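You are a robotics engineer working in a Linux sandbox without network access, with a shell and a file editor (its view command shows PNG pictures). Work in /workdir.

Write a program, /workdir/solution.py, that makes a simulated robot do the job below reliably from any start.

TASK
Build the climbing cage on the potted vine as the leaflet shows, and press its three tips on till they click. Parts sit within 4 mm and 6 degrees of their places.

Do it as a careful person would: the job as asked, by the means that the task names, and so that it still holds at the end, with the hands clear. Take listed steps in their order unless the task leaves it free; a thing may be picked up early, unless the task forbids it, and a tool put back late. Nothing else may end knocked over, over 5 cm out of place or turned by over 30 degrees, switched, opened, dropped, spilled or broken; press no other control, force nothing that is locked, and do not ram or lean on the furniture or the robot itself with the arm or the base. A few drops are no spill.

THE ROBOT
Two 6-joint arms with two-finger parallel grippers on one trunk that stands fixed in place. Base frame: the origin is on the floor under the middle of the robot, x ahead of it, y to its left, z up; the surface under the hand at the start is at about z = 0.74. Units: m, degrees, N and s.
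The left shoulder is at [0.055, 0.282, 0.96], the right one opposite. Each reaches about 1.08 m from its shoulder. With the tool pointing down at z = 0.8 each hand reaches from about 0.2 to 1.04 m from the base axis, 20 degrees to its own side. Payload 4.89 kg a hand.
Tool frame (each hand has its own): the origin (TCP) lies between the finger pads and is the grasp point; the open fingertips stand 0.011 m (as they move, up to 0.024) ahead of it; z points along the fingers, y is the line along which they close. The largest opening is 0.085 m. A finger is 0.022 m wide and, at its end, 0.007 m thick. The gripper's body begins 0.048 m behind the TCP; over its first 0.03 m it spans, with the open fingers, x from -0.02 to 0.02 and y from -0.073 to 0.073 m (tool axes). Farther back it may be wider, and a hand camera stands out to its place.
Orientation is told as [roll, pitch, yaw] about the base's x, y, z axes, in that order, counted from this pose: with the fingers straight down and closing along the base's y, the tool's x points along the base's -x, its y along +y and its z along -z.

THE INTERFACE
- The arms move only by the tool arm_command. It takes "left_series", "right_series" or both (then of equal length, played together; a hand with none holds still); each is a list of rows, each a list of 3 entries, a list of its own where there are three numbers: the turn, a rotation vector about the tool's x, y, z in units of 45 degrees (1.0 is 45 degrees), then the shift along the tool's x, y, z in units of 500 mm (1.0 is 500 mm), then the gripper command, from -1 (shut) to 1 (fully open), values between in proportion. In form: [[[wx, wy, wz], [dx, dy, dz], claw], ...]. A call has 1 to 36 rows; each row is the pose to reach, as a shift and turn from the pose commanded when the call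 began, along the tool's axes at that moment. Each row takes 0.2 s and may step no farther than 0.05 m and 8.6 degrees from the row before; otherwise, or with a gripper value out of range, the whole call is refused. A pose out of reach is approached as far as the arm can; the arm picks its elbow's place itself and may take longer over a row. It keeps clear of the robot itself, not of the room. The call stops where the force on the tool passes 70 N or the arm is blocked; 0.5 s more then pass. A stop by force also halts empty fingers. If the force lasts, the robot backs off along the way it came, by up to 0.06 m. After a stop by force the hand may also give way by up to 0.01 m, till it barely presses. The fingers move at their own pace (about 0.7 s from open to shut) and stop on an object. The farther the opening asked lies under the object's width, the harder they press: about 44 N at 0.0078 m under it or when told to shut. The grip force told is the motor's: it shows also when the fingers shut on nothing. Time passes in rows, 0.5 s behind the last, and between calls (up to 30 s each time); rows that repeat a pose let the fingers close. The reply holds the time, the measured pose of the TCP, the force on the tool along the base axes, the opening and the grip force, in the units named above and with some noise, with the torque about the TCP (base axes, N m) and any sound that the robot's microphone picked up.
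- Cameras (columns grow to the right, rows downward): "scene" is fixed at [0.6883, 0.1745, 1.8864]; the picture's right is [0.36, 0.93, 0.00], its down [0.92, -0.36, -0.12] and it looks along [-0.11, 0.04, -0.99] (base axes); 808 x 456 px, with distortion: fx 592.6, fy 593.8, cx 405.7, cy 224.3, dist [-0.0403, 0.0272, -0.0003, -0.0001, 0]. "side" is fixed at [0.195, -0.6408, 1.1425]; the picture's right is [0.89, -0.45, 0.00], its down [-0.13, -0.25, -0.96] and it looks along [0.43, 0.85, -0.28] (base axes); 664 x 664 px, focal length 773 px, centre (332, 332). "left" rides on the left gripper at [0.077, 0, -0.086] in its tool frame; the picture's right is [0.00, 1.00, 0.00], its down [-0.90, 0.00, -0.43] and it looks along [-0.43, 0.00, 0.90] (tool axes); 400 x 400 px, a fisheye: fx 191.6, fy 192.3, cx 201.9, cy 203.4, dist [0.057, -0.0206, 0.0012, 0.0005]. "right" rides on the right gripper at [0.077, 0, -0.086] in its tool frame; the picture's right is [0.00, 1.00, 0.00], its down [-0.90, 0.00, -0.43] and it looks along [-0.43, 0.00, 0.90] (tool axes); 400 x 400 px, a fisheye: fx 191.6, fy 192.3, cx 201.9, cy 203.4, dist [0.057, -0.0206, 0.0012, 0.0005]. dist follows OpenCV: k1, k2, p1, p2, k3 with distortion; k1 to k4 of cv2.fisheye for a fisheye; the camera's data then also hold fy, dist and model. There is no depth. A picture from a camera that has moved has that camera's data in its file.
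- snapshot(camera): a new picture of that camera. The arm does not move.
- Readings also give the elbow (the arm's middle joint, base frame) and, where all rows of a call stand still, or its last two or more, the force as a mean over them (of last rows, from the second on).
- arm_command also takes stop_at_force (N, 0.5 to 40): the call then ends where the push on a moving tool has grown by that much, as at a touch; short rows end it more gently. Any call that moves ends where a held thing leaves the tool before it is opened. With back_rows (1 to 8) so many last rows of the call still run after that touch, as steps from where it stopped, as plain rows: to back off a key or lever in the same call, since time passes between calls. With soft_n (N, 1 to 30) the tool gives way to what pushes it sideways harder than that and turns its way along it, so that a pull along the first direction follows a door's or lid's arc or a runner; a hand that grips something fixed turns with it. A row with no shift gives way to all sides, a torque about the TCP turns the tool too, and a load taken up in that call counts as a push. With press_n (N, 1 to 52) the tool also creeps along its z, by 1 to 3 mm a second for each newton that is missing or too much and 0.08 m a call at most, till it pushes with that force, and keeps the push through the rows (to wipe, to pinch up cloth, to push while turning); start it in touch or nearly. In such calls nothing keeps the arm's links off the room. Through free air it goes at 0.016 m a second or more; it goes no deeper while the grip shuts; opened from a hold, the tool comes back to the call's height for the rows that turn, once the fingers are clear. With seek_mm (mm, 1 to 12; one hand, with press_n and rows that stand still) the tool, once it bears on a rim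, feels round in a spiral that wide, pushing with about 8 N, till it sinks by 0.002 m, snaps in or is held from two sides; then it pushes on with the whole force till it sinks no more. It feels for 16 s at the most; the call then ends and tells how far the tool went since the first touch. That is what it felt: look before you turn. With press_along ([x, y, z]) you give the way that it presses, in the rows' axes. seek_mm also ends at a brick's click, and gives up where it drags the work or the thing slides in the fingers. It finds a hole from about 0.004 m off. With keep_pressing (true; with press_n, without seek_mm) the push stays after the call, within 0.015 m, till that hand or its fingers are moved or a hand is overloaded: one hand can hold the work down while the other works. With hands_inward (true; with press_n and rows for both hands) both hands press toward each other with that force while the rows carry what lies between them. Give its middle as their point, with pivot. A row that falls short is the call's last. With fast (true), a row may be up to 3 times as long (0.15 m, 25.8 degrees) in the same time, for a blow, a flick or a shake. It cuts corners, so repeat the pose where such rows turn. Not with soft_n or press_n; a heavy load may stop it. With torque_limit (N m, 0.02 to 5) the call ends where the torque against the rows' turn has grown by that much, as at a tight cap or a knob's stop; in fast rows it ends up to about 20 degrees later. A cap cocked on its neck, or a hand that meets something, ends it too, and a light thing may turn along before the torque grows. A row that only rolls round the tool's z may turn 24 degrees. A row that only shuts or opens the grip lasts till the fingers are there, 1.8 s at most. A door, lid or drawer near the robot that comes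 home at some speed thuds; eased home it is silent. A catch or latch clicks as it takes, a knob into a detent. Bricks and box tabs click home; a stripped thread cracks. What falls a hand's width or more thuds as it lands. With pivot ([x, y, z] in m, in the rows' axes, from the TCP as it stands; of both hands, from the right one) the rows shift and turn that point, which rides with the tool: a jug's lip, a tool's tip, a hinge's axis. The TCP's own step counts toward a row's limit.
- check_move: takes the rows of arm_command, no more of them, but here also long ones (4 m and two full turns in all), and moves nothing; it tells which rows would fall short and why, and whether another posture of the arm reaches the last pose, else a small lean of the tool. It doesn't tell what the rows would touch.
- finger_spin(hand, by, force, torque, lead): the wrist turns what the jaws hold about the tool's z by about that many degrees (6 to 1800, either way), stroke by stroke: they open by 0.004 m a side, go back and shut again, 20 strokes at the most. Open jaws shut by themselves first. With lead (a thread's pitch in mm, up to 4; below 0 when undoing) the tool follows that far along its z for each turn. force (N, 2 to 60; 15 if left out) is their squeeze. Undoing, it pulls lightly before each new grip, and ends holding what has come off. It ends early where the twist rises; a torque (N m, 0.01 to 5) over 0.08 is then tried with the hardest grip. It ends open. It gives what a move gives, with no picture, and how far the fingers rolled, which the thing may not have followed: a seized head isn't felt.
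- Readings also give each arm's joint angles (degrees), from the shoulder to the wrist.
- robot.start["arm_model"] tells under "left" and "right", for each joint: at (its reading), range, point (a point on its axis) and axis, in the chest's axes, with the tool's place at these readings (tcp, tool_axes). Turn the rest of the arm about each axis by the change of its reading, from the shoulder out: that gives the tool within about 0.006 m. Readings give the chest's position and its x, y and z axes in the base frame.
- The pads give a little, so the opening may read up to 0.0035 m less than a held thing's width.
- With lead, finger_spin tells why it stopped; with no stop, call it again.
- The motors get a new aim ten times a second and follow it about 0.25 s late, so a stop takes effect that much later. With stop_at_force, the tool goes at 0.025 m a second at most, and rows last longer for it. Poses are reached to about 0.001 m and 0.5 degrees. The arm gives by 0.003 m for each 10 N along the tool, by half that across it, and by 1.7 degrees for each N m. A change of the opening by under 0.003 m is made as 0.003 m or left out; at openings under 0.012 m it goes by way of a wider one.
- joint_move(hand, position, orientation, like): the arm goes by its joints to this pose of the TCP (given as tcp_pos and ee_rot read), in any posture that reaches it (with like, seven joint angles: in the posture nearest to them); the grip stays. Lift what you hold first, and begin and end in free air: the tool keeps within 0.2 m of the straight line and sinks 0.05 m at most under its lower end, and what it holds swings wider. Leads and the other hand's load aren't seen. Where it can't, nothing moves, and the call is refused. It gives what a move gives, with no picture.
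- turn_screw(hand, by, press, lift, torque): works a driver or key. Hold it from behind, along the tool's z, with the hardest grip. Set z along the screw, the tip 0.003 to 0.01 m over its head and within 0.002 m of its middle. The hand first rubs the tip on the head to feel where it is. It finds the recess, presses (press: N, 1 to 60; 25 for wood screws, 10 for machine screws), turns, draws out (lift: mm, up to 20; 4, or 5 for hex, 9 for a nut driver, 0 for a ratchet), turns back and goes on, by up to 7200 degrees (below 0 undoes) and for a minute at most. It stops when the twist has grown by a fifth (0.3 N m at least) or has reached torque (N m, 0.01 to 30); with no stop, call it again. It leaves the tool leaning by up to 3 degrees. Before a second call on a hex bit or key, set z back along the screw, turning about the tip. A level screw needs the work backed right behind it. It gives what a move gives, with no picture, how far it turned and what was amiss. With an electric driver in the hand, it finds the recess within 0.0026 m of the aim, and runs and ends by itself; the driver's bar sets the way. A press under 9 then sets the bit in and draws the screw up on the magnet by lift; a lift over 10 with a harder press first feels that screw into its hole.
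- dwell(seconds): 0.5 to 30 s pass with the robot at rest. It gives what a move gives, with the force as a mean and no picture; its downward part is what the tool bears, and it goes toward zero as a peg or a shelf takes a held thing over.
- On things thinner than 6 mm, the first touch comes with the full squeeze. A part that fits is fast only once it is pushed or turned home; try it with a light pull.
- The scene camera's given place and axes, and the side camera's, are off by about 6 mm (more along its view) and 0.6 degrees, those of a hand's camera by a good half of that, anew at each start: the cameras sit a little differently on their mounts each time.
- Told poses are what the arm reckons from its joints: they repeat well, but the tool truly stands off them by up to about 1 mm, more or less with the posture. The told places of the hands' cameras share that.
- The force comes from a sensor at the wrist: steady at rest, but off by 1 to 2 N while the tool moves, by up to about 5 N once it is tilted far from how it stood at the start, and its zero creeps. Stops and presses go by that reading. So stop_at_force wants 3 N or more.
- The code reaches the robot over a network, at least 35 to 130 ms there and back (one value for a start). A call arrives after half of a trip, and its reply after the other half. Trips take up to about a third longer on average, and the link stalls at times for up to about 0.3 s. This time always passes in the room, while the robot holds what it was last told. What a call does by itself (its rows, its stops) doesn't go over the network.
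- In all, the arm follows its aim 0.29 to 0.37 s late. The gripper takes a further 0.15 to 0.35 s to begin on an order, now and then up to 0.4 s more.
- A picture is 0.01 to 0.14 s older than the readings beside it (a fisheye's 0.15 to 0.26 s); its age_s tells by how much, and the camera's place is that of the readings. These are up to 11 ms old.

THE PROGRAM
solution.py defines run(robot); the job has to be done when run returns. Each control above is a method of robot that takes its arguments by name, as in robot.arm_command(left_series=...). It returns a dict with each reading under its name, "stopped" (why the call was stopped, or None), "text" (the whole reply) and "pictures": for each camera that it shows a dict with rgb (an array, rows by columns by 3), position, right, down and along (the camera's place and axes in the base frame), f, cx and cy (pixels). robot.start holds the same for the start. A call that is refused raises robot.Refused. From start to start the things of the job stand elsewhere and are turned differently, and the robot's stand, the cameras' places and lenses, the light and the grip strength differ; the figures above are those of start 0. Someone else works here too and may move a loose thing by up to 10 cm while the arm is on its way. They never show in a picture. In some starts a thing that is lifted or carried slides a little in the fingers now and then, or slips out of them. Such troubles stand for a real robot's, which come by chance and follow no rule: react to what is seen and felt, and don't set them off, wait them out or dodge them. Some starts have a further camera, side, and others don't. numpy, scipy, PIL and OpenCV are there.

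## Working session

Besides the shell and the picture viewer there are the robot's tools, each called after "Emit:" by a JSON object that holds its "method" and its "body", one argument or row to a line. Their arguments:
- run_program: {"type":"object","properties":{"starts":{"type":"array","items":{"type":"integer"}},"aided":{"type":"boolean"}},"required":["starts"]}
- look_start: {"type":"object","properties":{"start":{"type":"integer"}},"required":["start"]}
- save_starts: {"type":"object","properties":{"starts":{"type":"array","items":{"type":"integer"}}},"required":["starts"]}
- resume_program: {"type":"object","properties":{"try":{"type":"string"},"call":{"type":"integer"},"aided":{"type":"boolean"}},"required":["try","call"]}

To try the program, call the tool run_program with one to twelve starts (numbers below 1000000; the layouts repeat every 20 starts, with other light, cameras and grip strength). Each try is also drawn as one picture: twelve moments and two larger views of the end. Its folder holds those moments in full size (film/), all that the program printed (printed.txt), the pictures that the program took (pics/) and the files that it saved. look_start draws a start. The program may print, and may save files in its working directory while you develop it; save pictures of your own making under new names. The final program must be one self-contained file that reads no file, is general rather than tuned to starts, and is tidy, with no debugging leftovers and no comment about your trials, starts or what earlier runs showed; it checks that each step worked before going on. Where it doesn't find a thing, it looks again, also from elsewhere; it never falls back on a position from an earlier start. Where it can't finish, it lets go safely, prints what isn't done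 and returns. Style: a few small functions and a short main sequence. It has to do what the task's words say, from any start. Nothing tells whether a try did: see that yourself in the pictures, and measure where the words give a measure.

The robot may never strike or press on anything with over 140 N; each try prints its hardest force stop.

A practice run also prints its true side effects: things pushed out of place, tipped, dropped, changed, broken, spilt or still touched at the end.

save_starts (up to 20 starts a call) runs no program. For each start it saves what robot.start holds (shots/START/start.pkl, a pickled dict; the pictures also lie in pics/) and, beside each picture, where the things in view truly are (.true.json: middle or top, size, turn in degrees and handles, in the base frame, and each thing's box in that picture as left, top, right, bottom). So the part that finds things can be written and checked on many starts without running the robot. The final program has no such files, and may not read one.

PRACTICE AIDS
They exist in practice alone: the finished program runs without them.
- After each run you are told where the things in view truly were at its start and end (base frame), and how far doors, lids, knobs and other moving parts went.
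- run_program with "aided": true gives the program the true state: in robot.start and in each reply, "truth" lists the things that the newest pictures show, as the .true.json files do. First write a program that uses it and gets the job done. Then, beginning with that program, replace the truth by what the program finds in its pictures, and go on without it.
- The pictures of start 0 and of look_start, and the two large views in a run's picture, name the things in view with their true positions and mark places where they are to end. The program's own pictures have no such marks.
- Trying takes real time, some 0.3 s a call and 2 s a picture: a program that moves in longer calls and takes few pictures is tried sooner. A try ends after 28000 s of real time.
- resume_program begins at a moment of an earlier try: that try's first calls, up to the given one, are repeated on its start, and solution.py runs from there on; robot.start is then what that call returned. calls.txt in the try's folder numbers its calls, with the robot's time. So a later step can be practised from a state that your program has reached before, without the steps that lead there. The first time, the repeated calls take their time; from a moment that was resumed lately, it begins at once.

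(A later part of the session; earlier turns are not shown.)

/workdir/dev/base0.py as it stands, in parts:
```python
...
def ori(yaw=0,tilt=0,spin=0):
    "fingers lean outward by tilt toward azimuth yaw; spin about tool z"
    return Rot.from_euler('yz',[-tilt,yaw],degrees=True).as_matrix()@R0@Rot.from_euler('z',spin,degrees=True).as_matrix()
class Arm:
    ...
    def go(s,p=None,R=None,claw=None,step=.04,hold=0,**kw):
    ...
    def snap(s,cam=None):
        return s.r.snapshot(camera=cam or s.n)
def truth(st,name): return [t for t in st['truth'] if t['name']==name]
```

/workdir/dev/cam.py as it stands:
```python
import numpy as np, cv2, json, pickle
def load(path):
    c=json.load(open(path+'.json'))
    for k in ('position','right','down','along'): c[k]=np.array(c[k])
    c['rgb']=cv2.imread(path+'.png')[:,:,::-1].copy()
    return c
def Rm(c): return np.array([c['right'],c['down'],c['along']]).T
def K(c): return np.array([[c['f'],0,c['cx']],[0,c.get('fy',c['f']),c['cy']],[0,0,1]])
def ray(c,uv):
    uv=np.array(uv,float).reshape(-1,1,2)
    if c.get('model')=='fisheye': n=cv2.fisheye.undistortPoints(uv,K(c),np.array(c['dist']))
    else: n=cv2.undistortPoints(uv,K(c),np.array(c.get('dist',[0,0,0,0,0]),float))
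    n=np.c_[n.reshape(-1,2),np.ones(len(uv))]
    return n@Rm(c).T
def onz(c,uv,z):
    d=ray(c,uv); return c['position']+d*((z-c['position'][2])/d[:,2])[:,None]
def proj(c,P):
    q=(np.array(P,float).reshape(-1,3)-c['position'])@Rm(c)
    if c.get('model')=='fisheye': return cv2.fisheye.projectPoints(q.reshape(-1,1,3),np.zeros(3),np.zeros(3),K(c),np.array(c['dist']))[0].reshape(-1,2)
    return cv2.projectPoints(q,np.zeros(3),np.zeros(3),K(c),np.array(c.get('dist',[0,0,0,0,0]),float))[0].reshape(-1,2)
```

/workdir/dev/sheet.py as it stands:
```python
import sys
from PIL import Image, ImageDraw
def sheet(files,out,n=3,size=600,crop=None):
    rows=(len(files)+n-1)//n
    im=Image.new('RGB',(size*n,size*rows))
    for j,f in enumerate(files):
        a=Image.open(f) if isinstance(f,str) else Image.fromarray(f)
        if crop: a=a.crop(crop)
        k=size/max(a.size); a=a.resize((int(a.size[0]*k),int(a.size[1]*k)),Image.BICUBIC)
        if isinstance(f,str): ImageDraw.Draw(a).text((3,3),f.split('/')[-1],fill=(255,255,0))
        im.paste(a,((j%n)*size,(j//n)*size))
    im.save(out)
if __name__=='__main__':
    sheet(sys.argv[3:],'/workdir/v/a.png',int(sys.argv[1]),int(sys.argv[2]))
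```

View /workdir/v/a.png

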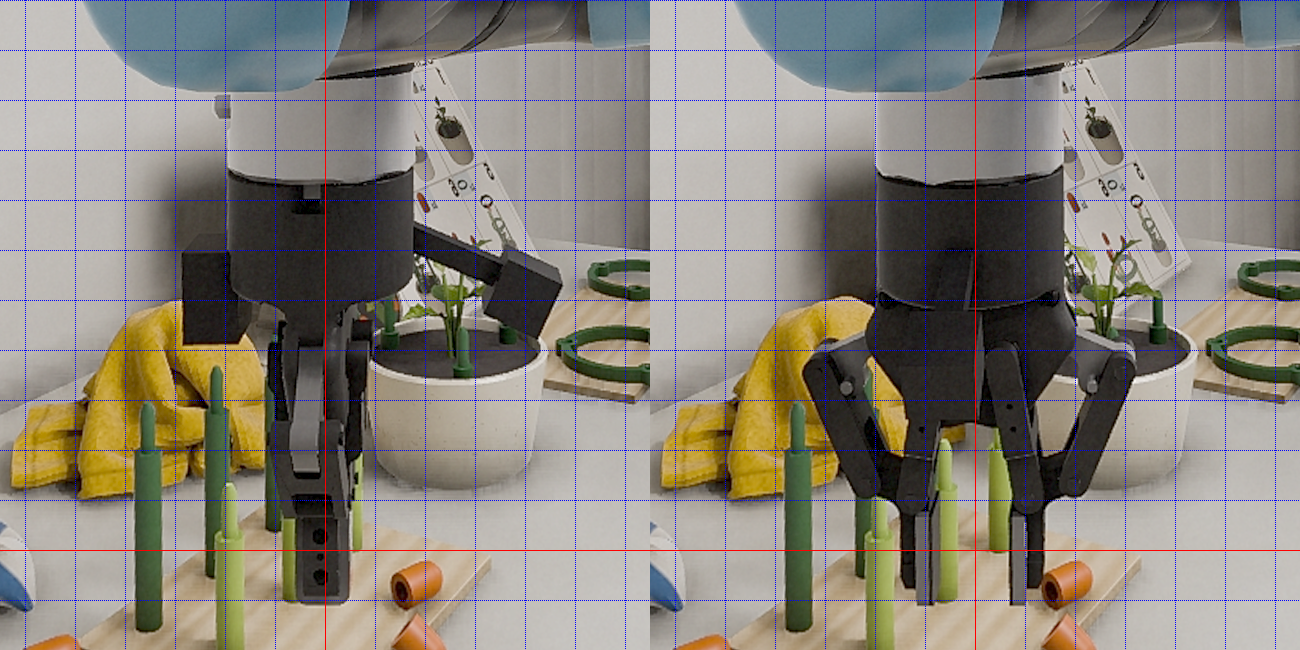

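```bash
cd /workdir; python3 - <<'E'
import sys; sys.path.insert(0,'dev')
from cam import *
def rect(c,p,e1,e2,w,h,s=6,g=10):
    u,v=np.meshgrid(np.arange(-w,w,1/s)*1e-3,np.arange(h[1],h[0],-1/s)*1e-3)
    P=p+u[...,None]*e1+v[...,None]*e2
    uv=proj(c,P.reshape(-1,3)).reshape(*u.shape,2).astype(np.float32)
    im=cv2.remap(c['rgb'],uv,None,cv2.INTER_CUBIC); im=(255*(im/255.)**.6).astype(np.uint8)
    im[::g*s,::3]=(0,0,255); im[::3,::g*s]=(0,0,255)
    return im
c=load('shots/0/pics/000_side')
def vert(c,p,w,h):
    d=np.array(p)-c['position']; e=np.array([d[1],-d[0],0]); e/=np.linalg.norm(e)
    return rect(c,np.array(p),e,np.array([0,0,1.]),w,h)
a=vert(c,[.648,-.132,.74],20,(-10,150)); b=vert(c,[.59,-.132,.74],20,(-10,150)); d=vert(c,[.599,.157,.74],80,(20,180))
c=load('runs/002_start0/pics/004_left'); e=rect(c,np.array([.538,.393,.761]),np.array([0,1.,0]),np.array([-1.,0,0]),50,(-80,80))
c=load('runs/002_start0/pics/004_left'); e=rect(c,np.array([.538,.413,.761]),np.array([0,1.,0]),np.array([-1.,0,0]),50,(-80,80))
cv2.imwrite('v/a.png',np.hstack([a,b,d,e])[:,:,::-1])
E
python3 dev/sheet.py 7 260 $(for i in $(seq 0 19); do echo shots/$i/pics/000_right.png; done); mv v/a.png v/b.png; python3 - <<'E'
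import sys; sys.path.insert(0,'/workdir/dev')
import os; os.chdir('/workdir')
from cam import *
def rect(c,p,e1,e2,w,h,s=5,g=10):
    u,v=np.meshgrid(np.arange(-w,w,1/s)*1e-3,np.arange(h[1],h[0],-1/s)*1e-3)
    P=p+u[...,None]*e1+v[...,None]*e2
    uv=proj(c,P.reshape(-1,3)).reshape(*u.shape,2).astype(np.float32)
    im=cv2.remap(c['rgb'],uv,None,cv2.INTER_CUBIC); im=(255*(im/255.)**.6).astype(np.uint8)
    im[::g*s,::3]=(0,0,255); im[::3,::g*s]=(0,0,255)
    return im
c=load('shots/0/pics/000_side')
def vert(c,p,w,h):
    d=np.array(p)-c['position']; e=np.array([d[1],-d[0],0]); e/=np.linalg.norm(e)
    return rect(c,np.array(p),e,np.array([0,0,1.]),w,h)
a=vert(c,[.648,-.132,.74],20,(-10,150)); b=vert(c,[.59,-.132,.74],20,(-10,150)); d=vert(c,[.599,.157,.74],80,(20,180))
c=load('runs/002_start0/pics/004_left'); e=rect(c,np.array([.538,.413,.761]),np.array([0,1.,0]),np.array([-1.,0,0]),50,(-80,80))
cv2.imwrite('v/a.png',np.hstack([a,b,d,e])[:,:,::-1])
E
```

```text
(no output)
```

View /workdir/v/a.png

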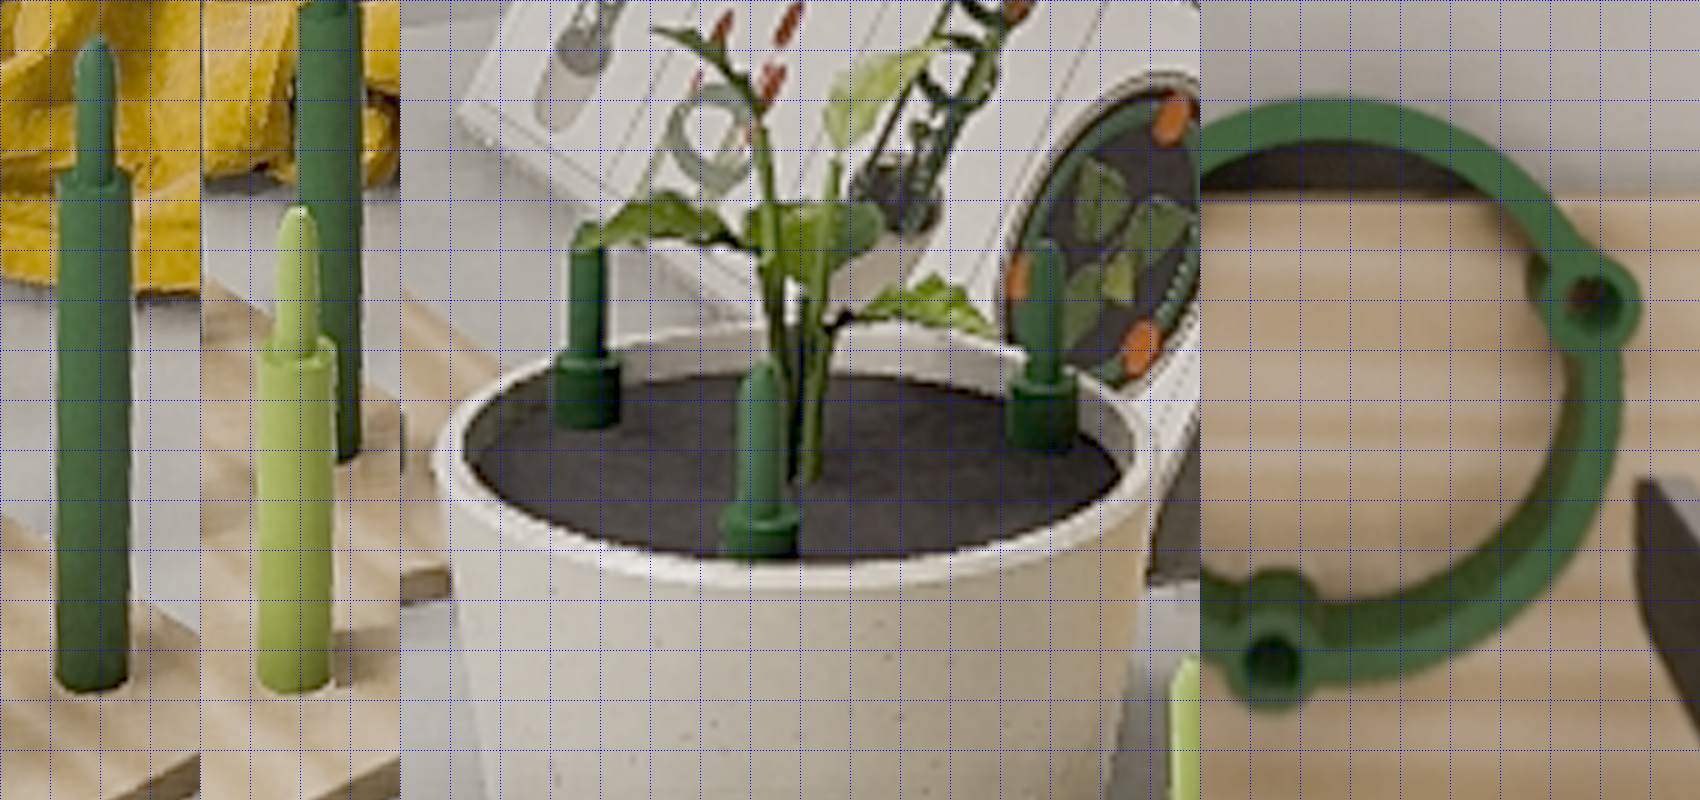

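View /workdir/v/b.png

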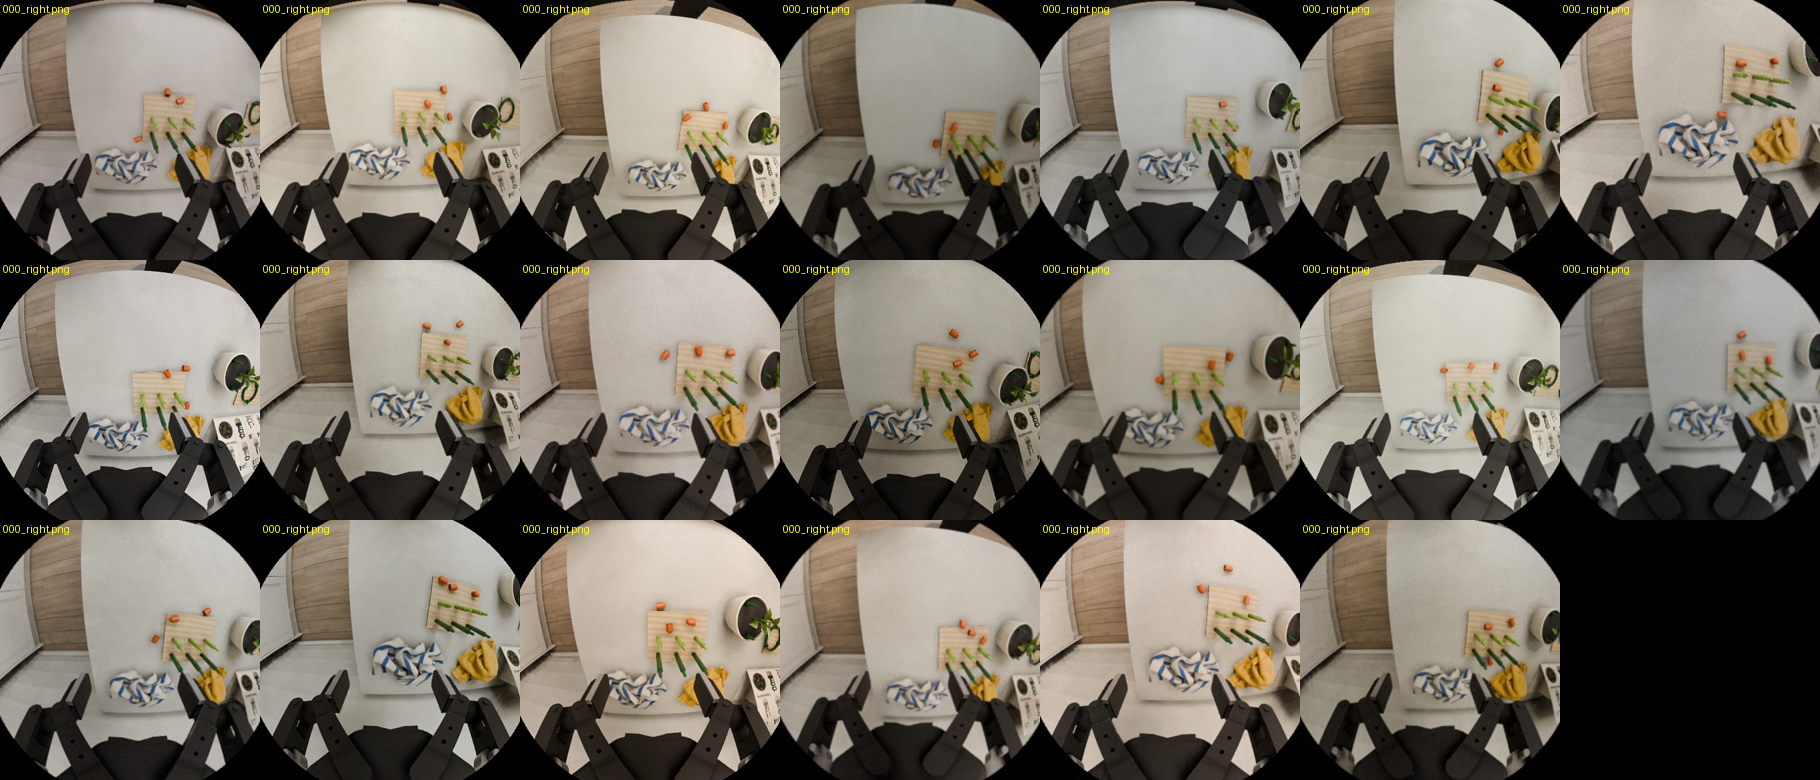

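```bash
cd /workdir; mkdir -p src; cat > src/a_geom.py <<'E'
"""Builds the climbing cage on the potted vine: long stakes, hoop, short stakes, hoop, tips."""
from dataclasses import dataclass, field

import cv2
import numpy as np
from scipy.spatial import cKDTree
from scipy.spatial.transform import Rotation

MM = 0.001
UP = np.array([0.0, 0.0, 1.0])
TOOL_DOWN = np.diag([-1.0, 1.0, -1.0])


class Trouble(Exception):
    """A step did not work out."""


# ---------------------------------------------------------------- poses

def unit(v):
    return v / np.maximum(np.linalg.norm(v, axis=-1, keepdims=True), 1e-12)


def pose(place=(0, 0, 0), axes=np.eye(3)):
    result = np.eye(4)
    result[:3, :3], result[:3, 3] = axes, place
    return result


def turn(order, *degrees):
    return Rotation.from_euler(order, np.squeeze(degrees), degrees=True).as_matrix()


def nudge(step):
    """The pose of a shift (step[:3]) and a rotation vector (step[3:])."""
    return pose(step[:3], cv2.Rodrigues(np.asarray(step[3:], float))[0])


def shifted(start, by):
    return pose(by) @ start


def apply(frame, points):
    return points @ frame[:3, :3].T + frame[:3, 3]


def bearing(v):
    return np.degrees(np.arctan2(v[1], v[0]))


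def lean(part_pose):
    return np.degrees(np.arccos(np.clip(part_pose[2, 2], -1, 1)))


def apart(a, b):
    return np.linalg.norm(a[:3, 3] - b[:3, 3])

E
cat > dev/vis0.py <<'E'
exec(open('/workdir/src/a_geom.py').read())
import json
def lathe(profile, centre=(0,0), step=1.5):
    rows=[]; profile=np.array(profile,float)
    d=np.diff(profile,axis=0); slope=np.arctan2(-d[:,0],d[:,1])
    for i,(a,b) in enumerate(zip(profile,profile[1:])):
        n=max(1,round(np.linalg.norm(b-a)/step))
        rows+=[(*(a+(b-a)*(k+.5)/n),slope[i]) for k in range(n)]
        bend=(slope[(i+1)%len(slope)]-slope[i]+np.pi)%(2*np.pi)-np.pi
        if i+1<len(slope) and bend>0:
            rows+=[(*b,slope[i]+s) for s in np.arange(.06,bend,.12)]
    r,h,s=np.array(rows).T[:,:,None]
    az=np.linspace(0,2*np.pi,int(max(48,r.max()*3)),endpoint=False)
    P=np.stack([r*np.cos(az)+centre[0],r*np.sin(az)+centre[1],h+0*az],-1)*MM
    N=np.stack([np.cos(s)*np.cos(az),np.cos(s)*np.sin(az),np.sin(s)+0*az],-1)
    return np.concatenate([P,N],-1).reshape(-1,6)
class View:
    def __init__(s,c):
        s.rgb=c['rgb'].astype(np.float32); s.c=c
        s.told=pose(c['position'],Rotation.from_matrix(np.array([c['right'],c['down'],c['along']]).T).as_matrix())
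        s.f=np.array([c['f'],c.get('fy',c['f'])]); s.c0=np.array([c['cx'],c['cy']]); s.k=np.array(c['dist'])
        mid=s.rgb[60:260,60:340].reshape(-1,3); 
        grey=mid[(np.ptp(mid,axis=1)<.22*mid.max(1))&(mid.min(1)>70)]
        s.white=np.median(grey,0)
        s.rgb/=s.white
    def project(s,q):
        r=np.hypot(q[...,0],q[...,1])+1e-12; t=np.arctan2(r,q[...,2]); t2=t*t
        d=t*(1+t2*(s.k[0]+t2*(s.k[1]+t2*(s.k[2]+t2*s.k[3]))))
        return q[...,:2]*(d/r)[...,None]*s.f+s.c0
def sample(im,uv): return cv2.remap(im,uv.astype(np.float32),None,cv2.INTER_LINEAR)
def chroma(rgb):
    l=np.log(rgb+.04); return l[...,1]-l[...,0],l[...,1]-l[...,2]
E
python3 - <<'E'
import sys; sys.path.insert(0,'/workdir/dev')
import os; os.chdir('/workdir')
from vis0 import *
from cam import load,proj
for i in range(20):
    out=[]
    c=load(f'shots/{i}/pics/000_right'); v=View(c); T=json.load(open(f'shots/{i}/pics/000_right.true.json'))['things']
    u,w=chroma(cv2.GaussianBlur(v.rgb,(0,0),.7))
    for name,key in (('long stake',u),('short stake',w),('stake tip',-u),('yellow t-shirt',w),('stake board',None)):
        vals=[]
        for t in T:
            if t['name']!=name: continue
            x,y=np.round(proj(c,t['centre'])[0]).astype(int)
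            if not (5<x<395 and 5<y<395): continue
            if key is None: vals.append([np.median(a[y-25:y,x-20:x+20]) for a in (u,w,v.rgb[...,1])]); continue
            k=key[y-3:y+4,x-3:x+4]; j=np.argsort(k.ravel())[-8]; yy,xx=y-3+j//7,x-3+j%7
            vals.append((u[yy,xx],w[yy,xx],v.rgb[yy,xx,1]))
        out.append(name[:5]+str(np.round(np.median(vals,0),2)) if vals else '')
    print(i,v.white,*out)
E
```

```text
0 [174. 167. 160.] long [0.38 0.55 0.47] short[0.07 0.75 0.81] stake[-0.59  0.54  0.58]  stake[-0.08  0.11  0.99]
1 [205. 198. 185.] long [0.34 0.57 0.44] short[0.09 0.68 0.81] stake[-0.67  0.94  0.4 ] yello[-0.02  0.01  0.58] stake[-0.09  0.13  0.9 ]
2 [203. 196. 182.] long [0.36 0.67 0.42] short[0.07 0.76 0.84] stake[-0.65  0.92  0.51] yello[-0.36  1.7   0.35] stake[-0.08  0.11  0.97]
3 [155. 153. 144.] long [0.33 0.61 0.29] short[0.07 1.17 0.64] stake[-0.73  1.43  0.41]  stake[-0.11  0.19  0.84]
4 [177. 176. 171.] long [0.41 0.58 0.4 ] short[0.11 0.64 0.84] stake[-0.34  0.47  0.59] yello[-0.36  1.93  0.35] stake[-0.08  0.13  0.91]
5 [181. 177. 165.] long [0.36 0.69 0.32] short[0.08 1.26 0.63] stake[-0.69  1.12  0.47] yello[-0.29  1.47  0.68] stake[-0.08  0.12  0.96]
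6 [184. 175. 163.] long [0.32 0.54 0.42] short[0.09 0.96 0.62] stake[-0.67  0.91  0.44]  stake[-0.06  0.1   0.95]
7 [193. 189. 183.] long [0.46 0.56 0.45] short[0.12 0.67 0.89] stake[-0.67  0.91  0.53]  stake[-0.08  0.12  0.96]
8 [177. 172. 160.] long [0.3  0.52 0.27] short[0.11 0.92 0.69] stake[-0.68  0.98  0.45]  stake[-0.08  0.13  0.97]
9 [188. 178. 169.] long [0.35 0.64 0.47] short[0.08 0.98 0.69] stake[-0.69  1.    0.46]  stake[-0.08  0.12  0.96]
10 [155. 150. 138.] long [0.39 0.7  0.36] short[0.12 0.98 0.79] stake[-0.7   1.12  0.48]  stake[-0.11  0.18  0.93]
11 [169. 163. 151.] long [0.41 0.68 0.4 ] short[0.14 0.85 0.82] stake[-0.74  1.89  0.44]  stake[-0.1   0.17  0.91]
12 [202. 199. 187.] long [0.4  0.51 0.52] short[0.07 0.46 0.85] stake[-0.54  0.47  0.56]  
13 [156. 155. 150.] long [0.43 0.45 0.41] short[0.1  0.75 0.7 ] stake[-0.67  0.82  0.37]  stake[-0.08  0.12  0.97]
14 [175. 172. 163.] long [0.41 0.58 0.38] short[0.11 0.96 0.72] stake[-0.71  1.05  0.38] yello[-0.32  1.5   0.47] stake[-0.08  0.12  0.98]
15 [166. 165. 156.] long [0.35 0.6  0.38] short[0.11 1.24 0.56] stake[-0.76  1.65  0.37] yello[-0.4   1.11  0.21] stake[-0.08  0.13  0.99]
16 [200. 187. 172.] long [0.35 0.68 0.47] short[0.08 0.75 0.86] stake[-0.65  0.89  0.54] yello[-0.08  0.14  0.18] stake[-0.11  0.17  0.88]
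17 [194. 184. 172.] long [0.36 0.52 0.42] short[0.11 0.71 0.83] stake[-0.56  0.49  0.59] yello[-0.34  2.03  0.4 ] stake[-0.08  0.12  0.93]
18 [199. 185. 172.] long [0.3  0.61 0.44] short[0.06 0.91 0.64] stake[-0.61  0.73  0.53] yello[-0.3   1.08  0.61] 
19 [168. 161. 147.] long [0.39 0.68 0.36] short[0.09 1.19 0.62] stake[-0.75  1.26  0.27]  stake[-0.11  0.18  0.92]
```

```bash
cd /workdir; cat > src/b_shapes.py <<'E'

# ---------------------------------------------------------------- the kit

CAGE_RADIUS = 52 * MM
PEG_SEAT = 88 * MM
SPIGOT = 28 * MM
HOOP_HEIGHT = 12 * MM
THIRDS = np.array([turn("z", 120 * i)[:, 0] for i in range(3)])


def lathe(profile, centre=(0, 0, 0)):
    """Surface points with their normals of a (radius, height) profile in mm, turned about z."""
    profile = np.array(profile, float)
    runs = np.diff(profile, axis=0)
    slopes = np.unwrap(np.arctan2(-runs[:, 0], runs[:, 1]))
    stations = []
    for start, run, slope, following in zip(profile, runs, slopes, [*slopes[1:], -np.inf]):
        count = max(1, round(np.linalg.norm(run) / 1.5))
        stations += [(*(start + run * (k + 0.5) / count), slope) for k in range(count)]
        stations += [(*(start + run), s) for s in np.arange(slope + 0.05, max(slope, following), 0.1)]
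    r, h, s = np.array(stations).T[:, :, None]
    a = np.linspace(0, 2 * np.pi, int(max(60, 3 * r.max())), endpoint=False)
    points = np.stack([r * np.cos(a), r * np.sin(a), h + 0 * a], -1) * MM + centre
    normals = np.stack([np.cos(s) * np.cos(a), np.cos(s) * np.sin(a), np.sin(s) + 0 * a], -1)
    return np.concatenate([points, normals], -1).reshape(-1, 6)


def stake_skin(foot, shoulder, centre=(0, 0, 0)):
    return lathe([(7, foot), (7.5, foot), (7.5, shoulder), (4, shoulder), (4, shoulder + 21),
                  (2.9, shoulder + 26), (1.5, shoulder + 28), (1, shoulder + 28)], centre)


def hoop_skin():
    ring = lathe([(52, 0), (56.5, 0), (56.5, 12), (47.5, 12), (47.5, 0), (52, 0)])
    eyes = np.vstack([lathe([(9, 0), (10, 0), (10, 12), (9, 12)], CAGE_RADIUS * d) for d in THIRDS])
    from_eye = cKDTree(CAGE_RADIUS * THIRDS[:, :2]).query(ring[:, :2])[0]
    from_ring = abs(np.hypot(eyes[:, 0], eyes[:, 1]) - CAGE_RADIUS)
    return np.vstack([ring[from_eye > 11 * MM], eyes[from_ring > 5.5 * MM]])


def tip_skin():
    dome = [(10 * np.cos(a), 18 + 10 * np.sin(a)) for a in np.linspace(0, 1.5, 16)]
    return lathe([(9, 0), (10, 0), *dome])

E
cat > dev/fit0.py <<'E'
exec(open('/workdir/dev/vis0.py').read())
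exec(open('/workdir/src/b_shapes.py').read())
def ramp(x,a,b): return np.clip((x-a)/(b-a),0,1)
def green(rgb):
    u,v=chroma(rgb); return ramp(u-.2*v,.03,.17)
def lime(rgb):
    u,v=chroma(rgb); return ramp(v,.25,.5)*ramp(u,-.1,0)*ramp(u-.2*v,.2,.1)
def orange(rgb):
    u,v=chroma(rgb); return ramp(-u-.12*v,.2,.4)
def cream(rgb):
    u,v=chroma(rgb); return ramp(rgb[...,1],.25,.5)*ramp(abs(v),.4,.25)
def edges(view,M,skin,colour,reach):
    "M: camera<-part"
    eye=-M[:3,:3].T@M[:3,3]
    k=abs(np.sum(unit(skin[:,:3]-eye)*skin[:,3:],1))<.052
    p,n=skin[k,:3],skin[k,3:]
    q=apply(M,p); uv=view.project(q)
    _,first=np.unique(np.round(uv/1.2),axis=0,return_index=True)
    first=first[np.linalg.norm(uv[first]-view.c0,axis=1)<215]
    first=first[(abs(uv[first]-199.5)<193).all(1)]
    p,n,q,uv=p[first],n[first],q[first],uv[first]
    if len(p)==0: return None
    nq=n@M[:3,:3].T; tang=np.cross(nq,unit(q))
    t2=unit(view.project(q+1e-5*tang)-uv); n2=np.c_[t2[:,1],-t2[:,0]]
    g=np.stack([np.sum((view.project(q+1e-6*e)-uv)*n2,1)/1e-6 for e in np.eye(3)],1)
    s=np.sign(np.sum(g*nq,1))[:,None]; g*=s; n2*=s
    t=np.arange(-reach-2,reach+2.01,.5)
    prof=sum(sample(view.rgb,uv[:,None]+t[None,:,None]*n2[:,None]+o*t2[:,None]) for o in (-.7,0,.7))/3
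    m=colour(prof)
    inside,outside=slice(0,-8),slice(8,None)
    way=unit(prof[:,inside]-prof[:,outside])
    step=np.sum((prof[:,3:-5]-prof[:,5:-3])*way,-1)
    gate=m[:,inside]*(1-m[:,outside])
    tt=t[4:-4]
    score=step*gate*(1-.5*(tt/reach)**2)
    j=score.argmax(1); r=np.arange(len(p))
    # half level crossing
    win=np.clip(j[:,None]+np.arange(9),0,len(t)-1)
    w=np.sum((prof[r[:,None],win]-prof[r,j+8][:,None])*way[r,j][:,None],-1)
    con=w[:,0]; dw=np.clip(-np.diff(w,axis=1),0,None)**2
    off=tt[j]+(dw*np.arange(-1.75,2,.5)).sum(1)/(dw.sum(1)+1e-9)
    ok=(gate[r,j]>.25)&(con>.04)
    return dict(p=p,n=n,q=q,uv=uv,n2=n2,g=g,off=off,ok=ok,con=con)
def fit(parts,views,mount,sig,msig=None,sched=(8,6,4,3,2,2,2)):
    "parts: dict(skins=[(skin,colour)],pose)"
    n=len(parts); acc=np.zeros(6*n+6)
    prior=np.concatenate([sig]*n+[msig if msig is not None else [1e-9]*6])
    for reach in sched:
        J=[];e=[];E=[]
        for v in views:
            for i,pt in enumerate(parts):
                M=np.linalg.inv(v.told@mount)@pt['pose']
                for si,(skin,col) in enumerate(pt['skins']):
                    d=edges(v,M,skin,col,reach)
                    if d is None: continue
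                    d['v']=v;d['i']=i;d['si']=si;E.append(d); k=d['ok']
                    j=np.zeros((k.sum(),6*n+6)); g=d['g'][k]; gp=g@M[:3,:3]
                    j[:,6*i:6*i+6]=np.c_[gp,np.cross(d['p'][k],gp)]; j[:,-6:]=-np.c_[g,np.cross(d['q'][k],g)]
                    J.append(j); e.append(d['off'][k])
        J=np.vstack(J)*prior; e=np.concatenate(e); x=np.zeros(len(prior))
        for it in range(4):
            w=1/(1+((e-J@x)/(reach*.25))**2)
            x=np.linalg.solve(J.T@(J*w[:,None])+np.eye(len(x)),J.T@(w*e)-acc/prior)
        x*=prior; acc+=x
        for i,pt in enumerate(parts): pt['pose']=pt['pose']@nudge(x[6*i:6*i+6])
        mount=mount@nudge(x[-6:])
    return mount,E
def draw(E,views,z=3):
    out=[]
    for v in views:
        im=cv2.resize(v.c['rgb'],None,fx=z,fy=z,interpolation=cv2.INTER_CUBIC); al=[]
        for d in E:
            if d['v'] is not v: continue
            for uv,n2,o,ok in zip(d['uv'],d['n2'],d['off'],d['ok']):
                a=(uv+.5)*z; al.append(a); im[int(a[1]),int(a[0])]=(255,255,255) if ok else (0,0,255)
                if ok: b=(uv+o*n2+.5)*z; im[int(b[1]),int(b[0])]=(255,0,255)
        al=np.array(al); c=(al.min(0)+al.max(0))/2; h=(np.ptp(al,axis=0).max()/2+10)
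        out.append(cv2.getRectSubPix(im,(int(2*h),int(2*h)),tuple(c)))
    return out
E
cat dev/base0.py - > solution.py <<'E'
def run(robot):
    L=Arm(robot,'left'); Rr=Arm(robot,'right')
    T=robot.start['truth']
    hoops=sorted([t['centre'] for t in T if t['name']=='cage hoop'],key=lambda c:c[1]); h=np.array(hoops[0])
    pot=np.array(truth(robot.start,'potted vine')[0]['centre'])
    st=np.mean([t['centre'] for t in T if t['name'] in('long stake','short stake')],0)
    def view(A,target,dist,yaw,tilt,spin):
        R=ori(yaw,tilt,spin); cam=target-dist*(R@[-.43,0,.9]); p=cam-R@[.077,0,-.086]
        A.go(p,R); A.snap()
    L.go([.5,.45,1.0],ori(0,0)); L.snap()
    for a in [(.19,0,0,0),(.19,0,0,80),(.19,0,0,-80),(.20,0,-25,0),(.2,0,25,0),(.2,-60,25,0)]: view(L,h,*a)
    L.go([.5,.4,1.0],ori(0,0))
    for a in [(.24,0,0,0),(.24,0,0,80),(.24,0,0,-80),(.24,-50,20,0),(.24,0,-20,0)]: view(L,pot,*a)
    L.go([.42,.5,1.0],ori(0,0))
    Rr.go([.5,-.1,1.0],ori(0,0)); Rr.snap()
    for a in [(.23,0,0,0),(.23,0,0,70),(.23,0,0,-70),(.2,-20,30,0),(.2,30,30,0),(.2,70,30,0)]: view(Rr,st,*a)
    Rr.go([.5,-.0,1.02],ori(0,0))
    for a in [(.24,30,20,0),(.22,70,25,0),(.22,0,25,0)]: view(Rr,pot,*a)
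E
```

```text
(no output)
```

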